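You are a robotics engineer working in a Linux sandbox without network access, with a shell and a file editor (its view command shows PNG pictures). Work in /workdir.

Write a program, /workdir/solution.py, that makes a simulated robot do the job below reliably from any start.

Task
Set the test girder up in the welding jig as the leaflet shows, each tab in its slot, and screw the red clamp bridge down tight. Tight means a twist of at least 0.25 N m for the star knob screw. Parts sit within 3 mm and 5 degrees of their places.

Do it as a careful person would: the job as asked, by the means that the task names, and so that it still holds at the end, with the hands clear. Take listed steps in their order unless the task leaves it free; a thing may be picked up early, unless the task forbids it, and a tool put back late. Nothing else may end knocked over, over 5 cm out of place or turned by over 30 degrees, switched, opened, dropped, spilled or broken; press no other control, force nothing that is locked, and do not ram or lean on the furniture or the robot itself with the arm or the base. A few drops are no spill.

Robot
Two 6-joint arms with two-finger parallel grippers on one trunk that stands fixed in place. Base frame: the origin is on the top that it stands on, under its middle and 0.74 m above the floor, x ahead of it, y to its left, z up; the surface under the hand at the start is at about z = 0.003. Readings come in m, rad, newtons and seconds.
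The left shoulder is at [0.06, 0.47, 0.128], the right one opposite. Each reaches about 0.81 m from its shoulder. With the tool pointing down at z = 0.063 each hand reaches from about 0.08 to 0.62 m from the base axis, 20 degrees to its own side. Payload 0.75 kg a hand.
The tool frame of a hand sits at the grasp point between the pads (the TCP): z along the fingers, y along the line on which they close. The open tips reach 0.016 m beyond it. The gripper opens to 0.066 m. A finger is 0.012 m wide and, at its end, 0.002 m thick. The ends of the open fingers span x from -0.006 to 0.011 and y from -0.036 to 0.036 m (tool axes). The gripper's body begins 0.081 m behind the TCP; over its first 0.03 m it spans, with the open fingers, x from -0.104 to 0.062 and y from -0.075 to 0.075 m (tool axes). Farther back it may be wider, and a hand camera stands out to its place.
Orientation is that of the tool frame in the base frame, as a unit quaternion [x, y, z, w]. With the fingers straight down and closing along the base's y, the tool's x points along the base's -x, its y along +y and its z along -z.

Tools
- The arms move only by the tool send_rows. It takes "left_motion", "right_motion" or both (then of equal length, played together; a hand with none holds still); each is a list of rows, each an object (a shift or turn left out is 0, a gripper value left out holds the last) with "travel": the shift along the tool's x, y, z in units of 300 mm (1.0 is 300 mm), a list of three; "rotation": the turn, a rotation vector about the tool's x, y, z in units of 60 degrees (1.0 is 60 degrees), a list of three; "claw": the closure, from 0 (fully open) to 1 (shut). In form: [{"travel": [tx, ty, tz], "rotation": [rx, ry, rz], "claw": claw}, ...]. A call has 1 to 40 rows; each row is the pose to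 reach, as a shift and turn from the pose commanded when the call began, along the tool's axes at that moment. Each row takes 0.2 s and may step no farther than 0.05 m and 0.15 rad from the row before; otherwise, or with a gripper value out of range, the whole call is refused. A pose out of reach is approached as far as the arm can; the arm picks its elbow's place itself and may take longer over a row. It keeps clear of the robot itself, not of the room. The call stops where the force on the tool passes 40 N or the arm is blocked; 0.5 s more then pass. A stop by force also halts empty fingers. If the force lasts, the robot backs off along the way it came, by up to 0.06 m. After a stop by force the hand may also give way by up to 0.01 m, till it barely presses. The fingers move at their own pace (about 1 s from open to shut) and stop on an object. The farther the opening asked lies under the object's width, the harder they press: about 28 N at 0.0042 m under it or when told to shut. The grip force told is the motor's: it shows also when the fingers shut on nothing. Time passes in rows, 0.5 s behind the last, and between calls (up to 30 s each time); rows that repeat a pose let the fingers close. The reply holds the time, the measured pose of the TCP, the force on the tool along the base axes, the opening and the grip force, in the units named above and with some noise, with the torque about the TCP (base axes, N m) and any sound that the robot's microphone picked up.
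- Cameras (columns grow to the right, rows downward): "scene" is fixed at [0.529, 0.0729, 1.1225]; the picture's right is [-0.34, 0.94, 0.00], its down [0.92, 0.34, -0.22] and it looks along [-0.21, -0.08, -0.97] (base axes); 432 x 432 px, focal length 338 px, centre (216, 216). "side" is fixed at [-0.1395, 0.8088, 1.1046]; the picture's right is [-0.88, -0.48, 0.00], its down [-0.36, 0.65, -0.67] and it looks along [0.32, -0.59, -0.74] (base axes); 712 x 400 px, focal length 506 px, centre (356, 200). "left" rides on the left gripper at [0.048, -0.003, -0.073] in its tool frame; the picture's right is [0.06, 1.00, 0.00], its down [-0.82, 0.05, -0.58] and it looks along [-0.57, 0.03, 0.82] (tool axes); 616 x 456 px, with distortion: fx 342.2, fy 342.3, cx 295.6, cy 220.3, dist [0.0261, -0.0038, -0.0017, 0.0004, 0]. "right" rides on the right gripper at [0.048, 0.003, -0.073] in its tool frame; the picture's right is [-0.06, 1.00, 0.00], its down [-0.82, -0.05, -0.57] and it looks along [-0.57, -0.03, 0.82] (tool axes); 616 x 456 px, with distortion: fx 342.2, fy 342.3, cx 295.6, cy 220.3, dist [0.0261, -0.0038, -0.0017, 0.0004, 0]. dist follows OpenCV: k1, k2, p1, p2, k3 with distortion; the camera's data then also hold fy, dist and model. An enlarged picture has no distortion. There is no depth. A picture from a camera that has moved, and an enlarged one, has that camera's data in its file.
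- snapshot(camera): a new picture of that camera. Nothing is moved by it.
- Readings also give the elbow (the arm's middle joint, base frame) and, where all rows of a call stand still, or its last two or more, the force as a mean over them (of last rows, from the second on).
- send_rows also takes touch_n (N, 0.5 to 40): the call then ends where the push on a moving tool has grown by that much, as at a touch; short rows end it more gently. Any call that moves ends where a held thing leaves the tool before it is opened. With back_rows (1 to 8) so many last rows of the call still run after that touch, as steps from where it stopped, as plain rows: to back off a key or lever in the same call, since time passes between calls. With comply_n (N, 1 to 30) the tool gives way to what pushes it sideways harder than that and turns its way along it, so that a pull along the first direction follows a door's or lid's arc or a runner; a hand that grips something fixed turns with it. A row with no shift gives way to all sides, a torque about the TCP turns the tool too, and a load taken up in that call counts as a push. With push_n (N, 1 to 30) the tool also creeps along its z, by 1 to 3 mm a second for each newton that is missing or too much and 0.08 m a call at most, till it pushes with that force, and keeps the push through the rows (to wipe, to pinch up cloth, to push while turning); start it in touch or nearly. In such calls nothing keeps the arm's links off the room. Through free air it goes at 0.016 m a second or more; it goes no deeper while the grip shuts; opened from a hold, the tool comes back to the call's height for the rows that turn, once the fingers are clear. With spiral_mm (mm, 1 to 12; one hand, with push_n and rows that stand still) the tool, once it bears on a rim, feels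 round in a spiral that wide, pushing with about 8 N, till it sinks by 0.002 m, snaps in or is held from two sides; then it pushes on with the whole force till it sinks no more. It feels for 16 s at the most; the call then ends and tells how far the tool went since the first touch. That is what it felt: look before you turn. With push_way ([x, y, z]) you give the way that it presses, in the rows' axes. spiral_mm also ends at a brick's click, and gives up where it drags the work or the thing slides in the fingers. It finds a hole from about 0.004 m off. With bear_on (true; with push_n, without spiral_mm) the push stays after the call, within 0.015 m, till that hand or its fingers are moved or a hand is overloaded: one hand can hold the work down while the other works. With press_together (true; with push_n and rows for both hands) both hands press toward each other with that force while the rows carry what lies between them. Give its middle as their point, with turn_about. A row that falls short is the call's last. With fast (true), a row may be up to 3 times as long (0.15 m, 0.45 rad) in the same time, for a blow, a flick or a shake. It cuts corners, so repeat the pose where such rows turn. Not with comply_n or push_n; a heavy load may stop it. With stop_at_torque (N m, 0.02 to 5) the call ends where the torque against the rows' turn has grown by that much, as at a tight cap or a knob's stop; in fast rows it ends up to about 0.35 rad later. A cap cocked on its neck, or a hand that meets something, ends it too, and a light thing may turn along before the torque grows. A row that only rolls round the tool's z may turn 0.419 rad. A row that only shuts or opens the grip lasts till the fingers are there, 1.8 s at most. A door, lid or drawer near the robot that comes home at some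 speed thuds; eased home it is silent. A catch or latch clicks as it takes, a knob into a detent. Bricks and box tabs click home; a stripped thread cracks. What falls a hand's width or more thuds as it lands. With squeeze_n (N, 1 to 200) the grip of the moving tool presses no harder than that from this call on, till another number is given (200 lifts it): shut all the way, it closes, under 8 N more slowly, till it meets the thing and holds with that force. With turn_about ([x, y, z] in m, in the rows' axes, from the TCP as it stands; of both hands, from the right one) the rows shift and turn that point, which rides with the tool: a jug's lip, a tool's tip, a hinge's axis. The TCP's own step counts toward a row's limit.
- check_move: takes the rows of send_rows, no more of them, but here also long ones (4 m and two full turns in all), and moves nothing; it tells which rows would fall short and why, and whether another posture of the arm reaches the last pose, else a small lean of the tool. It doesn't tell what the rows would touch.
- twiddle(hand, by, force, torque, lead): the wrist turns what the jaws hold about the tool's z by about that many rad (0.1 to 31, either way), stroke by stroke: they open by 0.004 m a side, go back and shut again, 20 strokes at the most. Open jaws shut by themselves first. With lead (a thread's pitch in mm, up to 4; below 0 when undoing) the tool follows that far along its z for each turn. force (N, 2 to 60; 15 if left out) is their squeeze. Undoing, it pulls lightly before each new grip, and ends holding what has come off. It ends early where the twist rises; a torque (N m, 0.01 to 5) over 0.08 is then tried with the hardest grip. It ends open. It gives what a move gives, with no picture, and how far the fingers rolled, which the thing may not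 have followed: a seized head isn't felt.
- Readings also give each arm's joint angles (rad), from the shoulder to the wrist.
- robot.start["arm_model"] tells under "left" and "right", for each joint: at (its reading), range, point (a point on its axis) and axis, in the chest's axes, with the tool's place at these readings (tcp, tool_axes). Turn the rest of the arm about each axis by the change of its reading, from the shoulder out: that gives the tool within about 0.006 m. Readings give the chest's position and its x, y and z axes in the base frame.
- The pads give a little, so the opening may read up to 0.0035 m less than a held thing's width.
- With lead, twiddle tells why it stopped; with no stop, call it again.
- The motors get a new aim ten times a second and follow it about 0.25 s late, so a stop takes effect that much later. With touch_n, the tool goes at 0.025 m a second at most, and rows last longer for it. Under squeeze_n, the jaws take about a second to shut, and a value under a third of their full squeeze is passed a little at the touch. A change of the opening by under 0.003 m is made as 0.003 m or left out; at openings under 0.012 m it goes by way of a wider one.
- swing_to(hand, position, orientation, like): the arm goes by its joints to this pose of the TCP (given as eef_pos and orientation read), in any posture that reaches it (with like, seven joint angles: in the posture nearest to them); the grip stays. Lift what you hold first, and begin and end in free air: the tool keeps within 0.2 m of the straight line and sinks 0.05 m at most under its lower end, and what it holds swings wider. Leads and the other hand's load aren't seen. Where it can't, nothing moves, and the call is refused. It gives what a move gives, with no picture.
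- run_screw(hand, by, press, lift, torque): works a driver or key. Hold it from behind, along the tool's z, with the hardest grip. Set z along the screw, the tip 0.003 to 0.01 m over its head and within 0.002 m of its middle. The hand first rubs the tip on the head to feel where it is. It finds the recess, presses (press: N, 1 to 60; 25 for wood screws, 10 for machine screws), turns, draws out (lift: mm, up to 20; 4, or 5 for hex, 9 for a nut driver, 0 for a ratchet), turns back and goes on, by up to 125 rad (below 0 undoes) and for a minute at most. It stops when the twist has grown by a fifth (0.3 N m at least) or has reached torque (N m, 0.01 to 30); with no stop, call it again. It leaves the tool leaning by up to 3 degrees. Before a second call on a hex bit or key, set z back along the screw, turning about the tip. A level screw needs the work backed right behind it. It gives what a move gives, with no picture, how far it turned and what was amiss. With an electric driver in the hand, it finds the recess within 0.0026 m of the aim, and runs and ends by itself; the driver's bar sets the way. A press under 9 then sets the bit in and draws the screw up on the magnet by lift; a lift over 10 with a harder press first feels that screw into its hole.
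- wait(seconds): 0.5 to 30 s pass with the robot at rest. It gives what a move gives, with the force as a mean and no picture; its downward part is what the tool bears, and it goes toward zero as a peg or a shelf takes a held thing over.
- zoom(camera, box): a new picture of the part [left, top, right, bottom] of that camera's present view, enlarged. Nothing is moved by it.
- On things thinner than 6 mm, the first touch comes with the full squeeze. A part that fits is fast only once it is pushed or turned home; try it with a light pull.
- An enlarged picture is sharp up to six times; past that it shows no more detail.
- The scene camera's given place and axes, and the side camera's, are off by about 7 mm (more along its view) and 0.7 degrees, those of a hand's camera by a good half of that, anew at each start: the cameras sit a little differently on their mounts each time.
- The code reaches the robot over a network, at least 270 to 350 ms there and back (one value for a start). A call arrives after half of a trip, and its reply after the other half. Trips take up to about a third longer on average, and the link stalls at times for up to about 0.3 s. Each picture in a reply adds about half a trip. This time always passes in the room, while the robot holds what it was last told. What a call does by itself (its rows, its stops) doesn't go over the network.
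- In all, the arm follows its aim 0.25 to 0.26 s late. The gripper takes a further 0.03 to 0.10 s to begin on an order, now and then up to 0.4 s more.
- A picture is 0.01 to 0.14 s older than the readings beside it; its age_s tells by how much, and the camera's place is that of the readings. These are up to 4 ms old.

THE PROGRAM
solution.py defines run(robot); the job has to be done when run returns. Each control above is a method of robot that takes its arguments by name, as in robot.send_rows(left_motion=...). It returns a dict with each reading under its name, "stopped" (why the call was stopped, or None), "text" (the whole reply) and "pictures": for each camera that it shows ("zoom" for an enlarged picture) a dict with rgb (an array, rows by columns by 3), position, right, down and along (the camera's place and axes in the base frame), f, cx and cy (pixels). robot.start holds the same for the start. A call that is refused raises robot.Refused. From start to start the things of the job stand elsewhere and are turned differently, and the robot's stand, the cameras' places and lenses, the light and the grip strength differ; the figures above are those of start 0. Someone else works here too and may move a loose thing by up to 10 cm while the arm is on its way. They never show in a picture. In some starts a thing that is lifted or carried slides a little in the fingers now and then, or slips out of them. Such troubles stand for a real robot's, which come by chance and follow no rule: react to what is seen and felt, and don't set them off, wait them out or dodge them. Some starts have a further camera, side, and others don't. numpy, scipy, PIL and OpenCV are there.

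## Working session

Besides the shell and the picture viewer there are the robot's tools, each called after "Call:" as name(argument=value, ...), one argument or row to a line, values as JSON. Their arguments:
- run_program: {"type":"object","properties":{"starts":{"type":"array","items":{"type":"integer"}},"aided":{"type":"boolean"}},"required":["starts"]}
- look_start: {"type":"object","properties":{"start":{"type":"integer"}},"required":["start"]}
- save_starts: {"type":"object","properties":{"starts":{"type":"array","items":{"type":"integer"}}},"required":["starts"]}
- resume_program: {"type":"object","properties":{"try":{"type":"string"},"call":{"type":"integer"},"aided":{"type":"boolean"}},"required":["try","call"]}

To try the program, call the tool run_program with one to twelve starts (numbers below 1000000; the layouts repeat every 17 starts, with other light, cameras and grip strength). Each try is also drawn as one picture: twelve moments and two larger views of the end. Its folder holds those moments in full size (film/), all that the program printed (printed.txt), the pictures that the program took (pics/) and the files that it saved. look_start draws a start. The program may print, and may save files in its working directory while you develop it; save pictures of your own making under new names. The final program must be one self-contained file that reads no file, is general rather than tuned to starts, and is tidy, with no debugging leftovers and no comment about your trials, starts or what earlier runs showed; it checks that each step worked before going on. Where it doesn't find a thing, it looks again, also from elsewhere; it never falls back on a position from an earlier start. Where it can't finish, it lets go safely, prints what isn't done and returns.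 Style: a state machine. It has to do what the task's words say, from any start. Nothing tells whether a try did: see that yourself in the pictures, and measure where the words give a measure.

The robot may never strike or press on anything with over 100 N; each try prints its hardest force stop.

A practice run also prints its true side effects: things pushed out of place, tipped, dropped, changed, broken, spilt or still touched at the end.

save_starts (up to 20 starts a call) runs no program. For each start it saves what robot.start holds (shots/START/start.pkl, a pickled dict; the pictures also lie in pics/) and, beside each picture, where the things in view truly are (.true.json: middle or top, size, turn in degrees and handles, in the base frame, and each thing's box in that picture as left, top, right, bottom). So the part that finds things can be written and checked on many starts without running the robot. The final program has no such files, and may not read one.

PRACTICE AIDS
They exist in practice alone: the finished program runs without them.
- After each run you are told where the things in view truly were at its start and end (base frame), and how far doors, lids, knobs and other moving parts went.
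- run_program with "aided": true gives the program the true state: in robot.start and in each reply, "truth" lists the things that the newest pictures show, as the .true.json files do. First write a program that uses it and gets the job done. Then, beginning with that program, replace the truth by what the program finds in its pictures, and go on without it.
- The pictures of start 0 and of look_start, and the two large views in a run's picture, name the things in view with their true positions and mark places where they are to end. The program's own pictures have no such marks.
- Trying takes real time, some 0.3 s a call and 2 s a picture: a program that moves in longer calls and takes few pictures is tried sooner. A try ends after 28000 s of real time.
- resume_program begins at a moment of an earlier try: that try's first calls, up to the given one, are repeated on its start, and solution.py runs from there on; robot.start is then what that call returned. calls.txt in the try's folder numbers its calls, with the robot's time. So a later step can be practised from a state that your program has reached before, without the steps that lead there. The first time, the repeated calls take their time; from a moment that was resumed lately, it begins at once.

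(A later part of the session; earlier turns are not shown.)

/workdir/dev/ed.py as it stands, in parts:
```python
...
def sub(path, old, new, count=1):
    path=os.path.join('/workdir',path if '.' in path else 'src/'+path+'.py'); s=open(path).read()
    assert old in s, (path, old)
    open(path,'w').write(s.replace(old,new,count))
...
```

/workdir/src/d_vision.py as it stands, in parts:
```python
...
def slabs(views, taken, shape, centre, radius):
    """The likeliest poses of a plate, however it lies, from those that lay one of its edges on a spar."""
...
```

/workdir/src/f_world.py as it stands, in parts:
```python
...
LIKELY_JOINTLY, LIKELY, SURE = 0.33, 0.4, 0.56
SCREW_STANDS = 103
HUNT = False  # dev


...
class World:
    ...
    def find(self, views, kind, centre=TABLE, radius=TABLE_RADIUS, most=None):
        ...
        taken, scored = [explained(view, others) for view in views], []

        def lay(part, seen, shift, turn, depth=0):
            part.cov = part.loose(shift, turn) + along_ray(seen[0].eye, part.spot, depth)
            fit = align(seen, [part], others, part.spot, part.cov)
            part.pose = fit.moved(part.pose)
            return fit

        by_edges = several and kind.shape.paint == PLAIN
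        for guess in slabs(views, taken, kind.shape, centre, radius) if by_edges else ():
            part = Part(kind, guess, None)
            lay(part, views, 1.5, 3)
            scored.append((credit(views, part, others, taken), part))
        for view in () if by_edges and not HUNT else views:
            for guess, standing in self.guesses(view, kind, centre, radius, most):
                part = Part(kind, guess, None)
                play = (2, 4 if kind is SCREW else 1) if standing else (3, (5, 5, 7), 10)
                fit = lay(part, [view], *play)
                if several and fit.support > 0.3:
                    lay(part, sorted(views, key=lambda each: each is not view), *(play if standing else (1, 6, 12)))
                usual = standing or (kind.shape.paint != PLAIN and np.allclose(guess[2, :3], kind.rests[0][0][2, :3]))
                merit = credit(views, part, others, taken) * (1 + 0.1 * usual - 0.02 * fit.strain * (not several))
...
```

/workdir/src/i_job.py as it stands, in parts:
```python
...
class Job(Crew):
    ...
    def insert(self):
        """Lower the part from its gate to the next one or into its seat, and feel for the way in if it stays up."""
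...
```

```bash
cd /workdir; cat src/i_job.py
```

```text
from h_crew import *  # dev

# ---------------------------------------------------------------- the job

PATIENCE = 24
STROKE = 6 * 2 * math.pi / 7
# The wrist's own friction counts in its reading, so both lie above the 0.25 N m that the screws need.
TWIST_NEEDED, TWIST_AIMED = 0.42, 0.58


class Job(Crew):
    """The state machine: each state is a method that returns the next one."""

    def __init__(self, robot):
        super().__init__(robot)
        self.planner = Planner(self.world, self.arms)
        self.move = self.giver = self.lost = None
        self.gates, self.tight = [], []
        self.tries = self.retreats = self.progress = self.setbacks = 0
        self.ready = False

    def run(self, state):
        while state:
            try:
                state = state()
            except (Trouble, self.robot.Refused) as trouble:
                print(f"Trouble: {trouble}")
                state = self.recover if self.patient() else self.give_up

    def patient(self):
        """Count one more attempt; returns whether the job has moved on lately."""
        done = sum(bool(part.seat) for part in self.world.parts) + len(self.tight)
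        self.setbacks = 0 if done > self.progress else self.setbacks + 1
        self.progress = max(self.progress, done)
        return self.setbacks < PATIENCE

    # -- getting to know the place

    def wake(self):
        for arm in self.arms:
            arm.sync()
        return self.survey

    def survey(self):
        world = self.world
        for view in self.overviews():
            if not world.jig:
                world.find_jig(view)
            if world.jig and world.anchor(view, world.jig):
                world.find_fixtures(view)
                world.find_missing(view)
                if world.rack and world.block and world.leaflet:
                    break
        if not world.jig or not world.rack:
            raise Trouble("the jig or the rack is not to be seen")
        return self.learn_arms

    def learn_arms(self):
        world, views = self.world, []
        for arm in self.arms:
            views += self.calibrate(arm)
            self.travel(arm, arm.rest)
        world.pole.pose = pose(np.mean([arm.foot.place - arm.footing for arm in self.arms], axis=0))
        for fixture in world.fixtures[1:]:
            fit = align(views, [fixture], world.bodies(fixture), fixture.middle, spread((2, 2, 0.05), (0, 0, 0.5)))
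            if fit.support > 0.2:
                for body in [fixture] + [p for p in world.parts if p.distance(fixture, 3 * MM) < 3 * MM]:
                    body.pose = fit.moved(body.pose)
        self.ready = True
        return self.take_stock(views)

    def take_stock(self, views):
        """Make sure of every part, so that none stands unseen in the arms' way."""
        world = self.world
        self.settle_doubts()
        for view in views:
            world.find_missing(view, world.jig.place, 0.3)
        for _ in range(2):
            self.sweep(NEEDED, None)
            if self.settle_doubts():
                break
        return self.choose

    def search(self):
        """Look again for the parts that the next step needs, and at what seems to be in their way."""
        world, seats = self.world, self.world.open_seats()
        kind, loose = seats[0].kind, [part for part in world.parts if not part.seat]
        wanted = [part for part in loose if part.kind is kind] + [Body(kind.shape, seat.pose) for seat in seats]
        for part in loose:
            if part in wanted or (part.shape.paint != PLAIN and min(part.distance(b, 0.03) for b in wanted) < 0.03):
                self.examine(part)
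        if world.missing(kind):
            view = self.scene_view()
            world.anchor(view, world.jig)
            world.find_missing(view)
        self.sweep([kind], None)
        return self.choose

    def retrace(self):
        """Look for a lost part round the place where it was last."""
        lost, self.lost = self.lost, None
        self.world.parts += self.world.find(self.surround(lost.spot), lost.kind, lost.spot, 0.13, 1)
        self.sweep([lost.kind], lost.spot)
        return self.choose

    # -- one part

    def choose(self):
        seats = self.world.open_seats()
        if not self.patient():
            return self.give_up
        if self.lost:
            return self.retrace
        for part in self.world.parts:
            self.move = part.leans and self.planner.again(part, part.seat)
            if self.move:
                return self.grasp
        if not seats:
            return self.tighten
        known = any(part.kind is seats[0].kind and not part.seat for part in self.world.parts)
        self.move = self.planner.next_move(seats) if known else None
        return self.inspect if self.move else self.search

    def inspect(self):
        """Look at the part and its neighbours from near by, and plan the move again."""
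        part, seat = self.move.part, self.move.seat
        self.make_way(self.move.pick.arm, [self.move.pick.q])
        was_seated, part.seat = part.seat, None
        if not self.examine(part, self.move.pick) or (not was_seated and self.world.claim(part)):
            return self.choose
        self.move = self.planner.again(part, seat)
        return self.grasp if self.move else self.choose

    def hover(self):
        """Bring the open hand before the part, and look at it from there."""
        part, pick = self.move.part, self.move.pick
        arm = pick.arm
        self.make_way(arm, [pick.q])
        self.travel(arm, arm.joints_for(pick.tool @ pose(-Z * pick.back)))
        arm.spread_fingers(pick.opening)
        return self.sight(arm, part.spot)

    def straddle(self):
        """Bring the open fingers to both sides of the part; returns the tool's pose that was aimed at."""
        part, pick = self.move.part, self.move.pick
        arm, tool = pick.arm, part.twin_near(pick.at) @ pick.local
        way, play = tool[:3, 2], (pick.opening - pick.grip.width) / 2
        arm.poise(shifted(tool, -way * 20 * MM), way, [PINCH], play / 4)
        short = arm.advance(tool, way, 0)
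        if short > 1.5 * MM and arm.advance(tool, way, min(short, 5 * MM), 1.5) > 4 * MM:
            raise Trouble(f"the fingers do not get down to the {part.name}")
        return tool

    def grasp(self):
        part, pick = self.move.part, self.move.pick
        arm, view = pick.arm, self.hover()
        if part.seat:
            self.world.check_seated([view], part.kind)
            if not part.leans:
                return self.choose
        elif self.world.follow([view], part, part.near(part.cov + part.loose(1.2, 1.5)),
                               part.near(part.loose(5, 6), 5)) is False:
            raise Trouble(f"the {part.name} is no longer where it was")
        tool = self.straddle()
        arm.spread_fingers(0)
        if not self.holds(arm):
            raise Trouble(f"the fingers did not close on the {part.name}")
        off = apply(inv(arm.tool()), apply(tool, PINCH)) - PINCH
        if part.seat:
            arm.take(part, inv(arm.tool()) @ part.pose)
            return self.straighten
        arm.take(part, part.kind.twin_near(pose(off * (1, 0, 1)) @ inv(pick.grip.tool), inv(tool) @ part.pose))
        if self.giver:
            giver, self.giver = self.giver, None
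            self.withdraw(giver)
        else:
            self.tries = self.retreats = 0
            arm.reach(shifted(arm.tool(), Z * pick.rise), 5 * MM)
        return self.carry

    def straighten(self):
        """Stand a plate up that has tipped in its slot."""
        part, arm = self.move.part, self.move.pick.arm
        arm.reach(slid_to(part.seat.pose, part.pose) @ inv(arm.hold), 1.2 * MM, 2 * MM)
        part.seat = None
        return self.release

    def holds(self, arm):
        width = self.move.pick.grip.width
        return 0.7 * width - 1.5 * MM < arm.width < width + 6 * MM

    def gauge(self, arm, gate=None, odds=3):
        """Measure how a part lies in the fingers, given the odds against its having slid.

        At a gate the other hand looks too; where the two views disagree, each gives way as far as it is in doubt.
        """
        part, world = arm.load, self.world
        if not self.holds(arm):
            raise Trouble(f"the {part.name} has left the fingers")
        own, *other = views = self.views(arm, bool(gate))
        world.check_seated(views, gate and gate.guide)
        arm.trim(own)
        slack = [own.slack(part.spot) + view.slack(part.spot) for view in other]
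        edge_on = not gate and arm.width < 8 * MM
        fit = world.track(views, part, *arm.slides(odds)[:1 if edge_on else None], slack=slack)
        if gate and fit is False:
            fit = world.track(views, part, *arm.swings(), slack=slack, least=0.45)
            fit = fit or world.track(views, part, arm.slides(odds)[0], slack=slack, least=0.2)
            if fit is False:
                raise Trouble(f"the {part.name} is not where it should be in the fingers")
        arm.hold = inv(arm.tool()) @ part.pose
        if gate and fit:
            step = own.slack(fit.pivot) @ np.linalg.solve(slack[0], fit.slips[1])
            arm.base, part.pose = nudged(arm.base, step, fit.pivot), nudged(part.pose, step, fit.pivot)

    def views(self, arm, watched):
        """The hand's own view of the moving part and, if it is watched, the other's view of it and of its seat."""
        part = self.move.part
        views = [self.sight(arm, part.spot)]
        if watched:
            corners = np.vstack([apply(at, part.shape.hull) for at in (part.pose, self.move.seat.pose)])
            size = max(0.17, 0.04 + norm(np.ptp(corners, axis=0)))
            views.append(self.sight(self.other(arm), (corners.min(0) + corners.max(0)) / 2, size))
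        return views

    def goal(self, gate=None, height=None):
        """The pose of the moving part in its seat, or at a gate, or at a height in line with a gate."""
        seat, place = self.move.seat, self.move.place
        at = seat.kind.twin_near(self.world.guided(seat, gate and gate.guide), place.tool @ place.arm.hold)
        if gate:
            at = shifted(at, seat.pose[:3, :3] @ np.r_[gate.shift[:2], gate.shift[2] if height is None else height])
        return at

    def carry(self):
        """See how the part lies in the fingers, and bring it over its seat with the other hand looking on."""
        move = self.move
        arm = move.pick.arm
        self.gauge(arm)
        found = self.planner.held(arm, move.pick.grip, [move.seat])
        return self.bring(*found) if found and (move.place or found[0].cost < HANDOVER) else self.offer

    def offer(self):
        """Hold the part out to the other hand, which can take it by a grip that suits the seat better."""
        move, arm = self.move, self.move.pick.arm
        end = self.planner.site(move.part, move.seat)
        places = [place for each in self.arms for place in end.shortlist(each)]
        handover = cheapest_handover(move.part, arm, Grip(inv(arm.hold), move.pick.grip.width, 0), places)
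        stances = handover and self.planner.meeting(arm, self.other(arm), move.pick.grip, handover)
        self.tries += 1
        if not stances or self.tries > 5:
            raise Trouble(f"the {move.part.name} can't be set as it is held")
        giving, taking = stances
        self.make_way(arm, [giving.q])
        self.travel(arm, giving.q)
        self.gauge(arm)
        if not finger_gap(Grip(inv(arm.hold), giving.grip.width, 0), Grip(taking.local, taking.grip.width, 0)):
            return self.offer
        self.giver, move.pick, move.place = giving, taking, handover.place
        return self.grasp

    def bring(self, place, seat):
        move, arm = self.move, place.arm
        move.place, move.seat = place, seat
        self.gates, self.tries = list(seat.gates), 0
        aside = seat.pose[:3, :3] @ (seat.gates[0].shift * (1, 1, 0)) if seat.gates else np.zeros(3)
        postures = [place.q, arm.joints_for(place.tool @ pose(-Z * place.back)),
                    arm.joints_for(shifted(place.tool, aside + Z * (place.rise + 5 * MM)))]
        self.make_way(arm, postures)
        self.travel(arm, postures[-1])
        if not seat.gates:
            return self.set_down
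        self.watch(arm, Body(arm.load.shape, self.goal(seat.gates[-1])), postures)
        self.gauge(arm, seat.gates[0])
        return self.line_up

    def line_up(self):
        """Bring the part to its next gate, as the cameras measure it."""
        arm, gate = self.move.pick.arm, self.gates[0]
        toes = Body(arm.load.shape, self.goal(gate)).toes
        for _ in range(3):
            arm.poise(self.goal(gate) @ inv(arm.hold), -Z, apply(arm.hold, toes), gate.play)
            self.gauge(arm, gate, 6)
            across, along = arm.miss(self.goal(gate) @ inv(arm.hold), -Z, apply(arm.hold, toes))
            if across < 1.4 * gate.play and abs(along) < 3.5 * MM:
                break
        if norm(gate.shift[:2]) > 2 * MM:
            self.gates.pop(0)
            return self.line_up
        return self.insert

    def insert(self):
        """Lower the part from its gate to the next one or into its seat, and feel for the way in if it stays up."""
        part, arm, gate = self.move.part, self.move.pick.arm, self.gates[0]
        last = len(self.gates) == 1
        goal = self.goal(gate, 0 if last else self.gates[1].shift[2] + 12 * MM)
        blocked = arm.advance(goal @ inv(arm.hold), -Z, 3 * MM) > 2.5 * MM
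        if blocked and self.tries:
            arm.press(7, spiral_mm=2.5)
        self.gauge(arm, gate, 4 if blocked else 8)
        toes = Body(part.shape, goal).toes
        miss = apply(part.pose, toes) - apply(goal, toes)
        heights = miss[:, 2]
        # Fingertips that reach past the part's underside touch down first; it then falls that little way.
        fall = min(4 * MM, -room(arm.fingers(goal @ inv(arm.hold), arm.width), self.world.fixtures, 0))
        down = max(heights.mean(), heights.max() - 2.2 * MM) < 2.3 * MM + fall and norm(miss.mean(0)[:2]) < 3.5 * MM
        if down or (not last and heights.max() < 50 * MM):
            self.gates.pop(0)
            return self.release if last else self.line_up
        self.tries += 1
        arm.reach(shifted(arm.tool(), Z * (max(gate.shift[2] - heights.min(), 0) + 6 * MM)), 4 * MM, 0.004)
        self.gauge(arm, gate)
        if self.tries == 4 or not self.planner.held(arm, self.move.pick.grip, [self.move.seat]):
            raise Trouble(f"the {part.name} does not go into its seat")
        return self.line_up

    def set_down(self):
        """Stand the part on a level top."""
        arm = self.move.pick.arm
        arm.poise(shifted(self.goal(), Z * 12 * MM) @ inv(arm.hold), -Z, [PINCH], 4 * MM)
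        arm.advance(self.goal() @ inv(arm.hold), -Z, 5 * MM)
        return self.release

    def release(self):
        self.withdraw(self.move.place)
        return self.verify

    @staticmethod
    def withdraw(stance):
        arm = stance.arm
        arm.relax()
        arm.take(None, None)
        arm.spread_fingers(max(stance.opening, 14 * MM))
        arm.reach(arm.tool() @ pose(-Z * stance.back), 10 * MM)

    def verify(self):
        """See whether the part has stayed where it was put."""
        move, world = self.move, self.world
        part, arm = move.part, move.pick.arm
        views = self.views(arm, bool(move.seat.gates))
        world.check_seated(views, *UPRIGHT_PLATES * (part.kind in UPRIGHT_PLATES))
        guesses = [part.near(part.loose(2, 3), 3)]
        if move.seat in world.open_seats():
            guesses += part.stands(slid_to(move.seat.pose, part.twin_near(move.seat.pose)))
        seen = world.track(views, part, *guesses, slack=[view.slack(part.spot) for view in views])
        if not seen and not self.examine(part):
            self.sweep([part.kind], part.spot)
        elif move.seat in world.open_seats() and not world.claim(part):
            part.failures.append((arm, move.pick.grip))
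        self.move = None
        return self.choose

    # -- the screws

    def tighten(self):
        """Bring a hand straight over a screw that is not tight yet."""
        slack = [part for part in self.world.seated(SCREW) if part not in self.tight]
        if not slack:
            return self.finish
        part = slack[0]
        site = self.planner.site(part, holds=[(arm, KNOB) for arm in self.arms])
        self.move, self.tries = cheapest_move(part, site, site), 0
        if not self.move:
            raise Trouble(f"no hand gets over the {part.name}")
        other = self.other(self.move.pick.arm)
        self.travel(other, other.rest)
        self.hover()
        self.thread_left()
        self.straddle()
        return self.turn

    def thread_left(self):
        """Measure how far the screw under the hand still has to go down."""
        part, arm = self.move.part, self.move.pick.arm
        guesses = [part.near(part.loose((0.4, 0.4, 2), 0.4)), part.near(part.loose((1, 1, 6), 1.5), 5)]
        if not self.world.track([self.sight(arm, part.spot)], part, *guesses):
            part.seat = None
            raise Trouble(f"the {part.name} is not in its hole")
        return part.place[2] - JIG_TOP - BRIDGE_TOP

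    def turn(self):
        """One stroke of the wrist: back with the fingers open, and on with the knob between them."""
        part, arm = self.move.part, self.move.pick.arm
        arm.spread_fingers(58 * MM)
        arm.roll(-STROKE / 2)
        before, left = part.place[2], self.thread_left()
        self.tries = 0 if part.place[2] < before - 0.6 * MM else self.tries + 1
        if self.tries > 4:
            part.seat = None if left > 7 * MM else part.seat
            raise Trouble(f"the {part.name} does not go down")
        arm.reach(part.twin_near(arm.tool() @ inv(KNOB.tool)) @ KNOB.tool, 2.5 * MM)
        arm.spread_fingers(0)
        if not self.holds(arm):
            raise Trouble(f"the fingers did not close on the {part.name}")
        resisted = arm.roll(STROKE / 2, 0.4 if left > 2.5 * MM else 0.12, stop_at_torque=0.15)
        return self.pull_tight if resisted or arm.twist > 0.2 else self.turn

    def pull_tight(self):
        """Turn on by small steps until the twist is well past what is asked, or the fingers slip."""
        part, pick = self.move.part, self.move.pick
        arm, most = pick.arm, 0.0
        for _ in range(20):
            if most > TWIST_AIMED or arm.twist < most - 0.15 or arm.command[5] > arm.limits[5, 1] - 0.1:
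                break
            arm.roll(arm.command[5] + 0.04)
            most = max(most, arm.twist)
        arm.relax()
        arm.spread_fingers(58 * MM)
        if most < TWIST_NEEDED:
            return self.turn
        if self.thread_left() > 1.5 * MM:
            raise Trouble(f"the {part.name} jams above the bridge")
        self.tight.append(part)
        arm.reach(arm.tool() @ pose(-Z * pick.back), 10 * MM)
        self.move = None
        return self.choose

    # -- endings and mishaps

    def recover(self):
        """Get the hand clear after a trouble, and set down what it still holds."""
        if not self.ready:
            return self.survey
        if not self.move:
            return self.choose
        part, pick = self.move.part, self.move.pick
        arm = pick.arm
        part.failures.append((arm, pick.grip))
        reply = self.robot.wait(seconds=1)
        for each in self.arms:
            each.read(reply)
        if arm.load and self.holds(arm):
            return self.put_back
        if arm.load:
            self.world.parts.remove(part)
            self.lost = part
            arm.take(None, None)
        if self.giver:
            self.move.pick, self.move.place, self.giver = self.giver, None, None
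        else:
            self.move = None
        if clearance(arm, arm.q, self.obstacles(arm), 15 * MM) < 15 * MM:
            arm.spread_fingers(max(arm.width, pick.opening))
            arm.reach(arm.tool() @ pose(-Z * pick.back), 10 * MM)
        return self.carry if self.move else self.choose

    def put_back(self):
        """Lift the held part clear and take it to a berth, from where it can be picked up anew.

        If that fails it goes on a level top, and if that fails too, straight down.
        """
        part, pick = self.move.part, self.move.pick
        arm, self.retreats = pick.arm, self.retreats + 1
        for _ in range(6):
            if self.retreats < 3 and clearance(arm, arm.q, self.obstacles(arm), 10 * MM) < 10 * MM:
                arm.reach(shifted(arm.tool(), Z * 20 * MM), 8 * MM)
        berths = [berth for berth in self.world.berths(part, part.place, 0)
                  if berth.on is not self.world.jig and self.retreats < (2 if berth.gates else 4)]
        found = self.planner.held(arm, pick.grip, berths)
        if found:
            return self.bring(*found)
        self.let_go(arm)
        return self.recover

    def let_go(self, arm):
        """Lower what an arm holds until it touches, and open the fingers."""
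        for _ in range(4):
            height = arm.tool()[2, 3]
            if arm.press(3) or arm.tool()[2, 3] > height - 50 * MM:
                break
        arm.spread_fingers(arm.width + 12 * MM)
        arm.reach(arm.tool() @ pose(-Z * 50 * MM), 10 * MM)

    def give_up(self):
        for arm in self.arms:
            with contextlib.suppress(Trouble, self.robot.Refused):
                if arm.load:
                    self.let_go(arm)
            arm.take(None, None)
        return self.finish

    def finish(self):
        for arm in self.arms:
            with contextlib.suppress(Trouble, self.robot.Refused):
                self.travel(arm, arm.rest)
        undone = [f"{count - len(self.world.seated(kind))} x {kind.name} not set" for kind, count in NEEDED.items()
                  if len(self.world.seated(kind)) < count]
        undone += [f"{2 - len(self.tight)} x {SCREW.name} not tight"] * (len(self.tight) < 2)
        print("Not done: " + "; ".join(undone) if undone else "The girder is set up and clamped.")


def run(robot):
    job = Job(robot)
    job.run(job.wake)
```

```bash
cd /workdir; cat dev/fdrop.py; cat dev/sol.sh; cat dev/build.py
```

```text
"""fdrop.py [run:k ...]: the joint finder on the collected drops; PIC=1 draws, PLAN=1 plans the way back"""
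from show import *
import f_world,re
from multiprocessing import Pool
def case(item):
    run,k=item.split(':'); run=glob.glob(f'/workdir/runs/*{run}')[-1].split('/')[-1]
    if int(k)>20:
        V=[]
        for n in (int(k)-4,int(k)-2,int(k)):
            d,v=view_of(run,sorted(glob.glob(f'/workdir/runs/{run}/fit/{n:04d}_find*.pkl'))[0]); V.append(v)
        kind,a,_,w=d['extra']; return run,dict(world=w,views=V,kind=kind,centre=a[0],truth=[],pairs=[])
    d=load(f'/workdir/runs/{run}/drop{k}.pkl')
    for v in d['views']:
        u=View(filepic(picfile(run,v.n))); v.rgb,v.smooth=u.rgb,u.smooth
    return run,d
def one(item):
    run,d=case(item); w,V,kind=d['world'],d['views'],d['kind']; tracer.TRUTH.update(now=d['truth'],pairs=d['pairs'])
    os.chdir('/tmp'); t=time.process_time(); f_world.LIKELY_JOINTLY=0.2
    r=w.find(V,kind,d['centre'],0.13,2)
    out='%s %s %ds '%(item[-4:],kind.name[:3],time.process_time()-t)+' | '.join('%.2f t%d e%s'%(p.merit,np.degrees(angle(p.pose[:3,2],Z)),(lambda e:'%.0f'%norm(eval(re.sub(r'(\d|\.) +',r'\1,',e.split('ERR ')[1].split(' tilt')[0]))) if e else mm(p.spot).round())(true_error(w,p))) for p in r)
    if r: pickle.dump(r[0].pose,open('/tmp/found_%s.pkl'%item.replace(':','_'),'wb'))
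    ims=[]
    if os.environ.get('PIC'):
        for v in V:
            v.rgb=np.clip(v.rgb/255,0,1)**0.7*255; im=draw(v,r[:1] or [w.rack],w.bodies(),2); c=v.project(d['centre']*(1,1,0.3))*2; h=330; c=np.clip(c,h,(im.shape[1]-h,im.shape[0]-h)).astype(int)
            ims.append(cv2.resize(im[c[1]-h:c[1]+h,c[0]-h:c[0]+h],(440,440),interpolation=cv2.INTER_AREA))
    return out,ims
ALL=sorted('%s:%s'%(f.split('/')[-2],f[-5]) for f in glob.glob('/workdir/runs/*/drop?.pkl'))+['028_start106:792']
if __name__=='__main__':
    items=[a if '_' in a else [x for x in ALL if x.endswith(a)][0] for a in sys.argv[1:]] or ALL
    R=Pool(2).map(one,items,1)
    print('; '.join(o for o,_ in R))
    if os.environ.get('PIC'): mont(sum((i for _,i in R),[]),'/tmp/s.png',3,None,None)
#!/bin/bash
# sol.sh [ck-file|-] [stop-expr] [state]
ck=None; [ -n "$1" ] && [ "$1" != "-" ] && ck="'/workdir/runs/$1'"
st=None; [ -n "$3" ] && st="'$3'"
cat > /workdir/solution.py <<F
import sys; sys.path.insert(0,'/workdir/dev'); import tracer
def run(robot): tracer.go(robot, ck=$ck, stop=lambda job,name: ${2:-job.setbacks>6}, state=$st)
F
import glob,re,sys
out=[]
for f in sorted(glob.glob('/workdir/src/[a-i]_*.py')):
    lines=[l for l in open(f).read().split('\n') if not l.rstrip().endswith('# dev')]
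    out.append('\n'.join(lines).strip('\n'))
text='\n\n\n'.join(out)+'\n'
path=sys.argv[1] if len(sys.argv)>1 else '/workdir/solution.py'
open(path,'w').write(text); compile(text,path,'exec')
print(path,text.count('\n'),'lines; long:',sum(len(l)>124 for l in text.split('\n')))
```

```bash
cd /workdir; cp -r src src_v10; cat dev/ed.py; python - <<'E'
import sys; sys.path.insert(0,'dev')
from ed import *
sub('f_world','HUNT = False  # dev\n','')
sub('f_world','''        by_edges = several and kind.shape.paint == PLAIN
        for guess in slabs(views, taken, kind.shape, centre, radius) if by_edges else ():''','''        for guess in slabs(views, taken, kind.shape, centre, radius) if several and kind.shape.paint == PLAIN else ():''')
sub('f_world','for view in () if by_edges and not HUNT else views:','for view in () if any(merit > SURE for merit, _ in scored) else views:')
E
cd dev; time python fdrop.py
```

```text
import os
def sub(path, old, new, count=1):
    path=os.path.join('/workdir',path if '.' in path else 'src/'+path+'.py'); s=open(path).read()
    assert old in s, (path, old)
    open(path,'w').write(s.replace(old,new,count))
def cut(path, start, end, new):
    path=os.path.join('/workdir',path if '.' in path else 'src/'+path+'.py'); s=open(path).read(); i=s.index(start); j=s.index(end,i) if end else len(s)
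    open(path,'w').write(s[:i]+new+s[j:])
19:0 sti 2s 0.75 t90 e1 | 0.25 t89 e6; 19:2 end 2s 0.61 t54 e0; 19:3 end 2s 0.79 t0 e0 | 0.60 t55 e1; 19:4 sti 1s 0.63 t99 e0; 19:5 sti 1s 0.77 t90 e1; 19:6 bot 2s 0.85 t0 e1 | 0.43 t24 e7; 19:8 top 1s 0.89 t0 e1; 22:0 end 2s 0.67 t104 e0 | 0.48 t43 e6; 22:1 sti 1s 0.77 t89 e1; 22:3 web 1s 0.69 t0 e1 | 0.36 t10 e5; 22:4 end 2s 0.78 t89 e0; 22:5 sti 13s 0.45 t89 e51 | 0.41 t7 e26; 22:6 sti 1s 0.79 t89 e1; 22:8 bot 1s 0.86 t0 e0 | 0.44 t24 e7; 24:0 sti 1s 0.71 t90 e1; 24:2 end 14s 0.68 t90 e0 | 0.24 t2 e131; 24:3 web 1s 0.73 t89 e1; 24:6 end 2s 0.68 t0 e1; 24:7 top 1s 0.75 t5 e1; 24:8 bot 1s 0.78 t179 e0; 30:0 end 2s 0.80 t67 e0; 30:2 end 2s 0.78 t83 e1; 30:3 web 1s 0.72 t7 e0 | 0.54 t3 e6; 30:5 sti 13s 0.78 t89 e0 | 0.22 t1 e19; 30:6 sti 13s 0.83 t12 e2 | 0.35 t29 e10; 30:7 top 1s 0.89 t179 e1; 30:8 bot 1s 0.90 t0 e0; :792 sti 1s 0.74 t22 e[326. 134.  35.]
real	0m53.415s
user	1m42.565s
sys	0m1.591s
```

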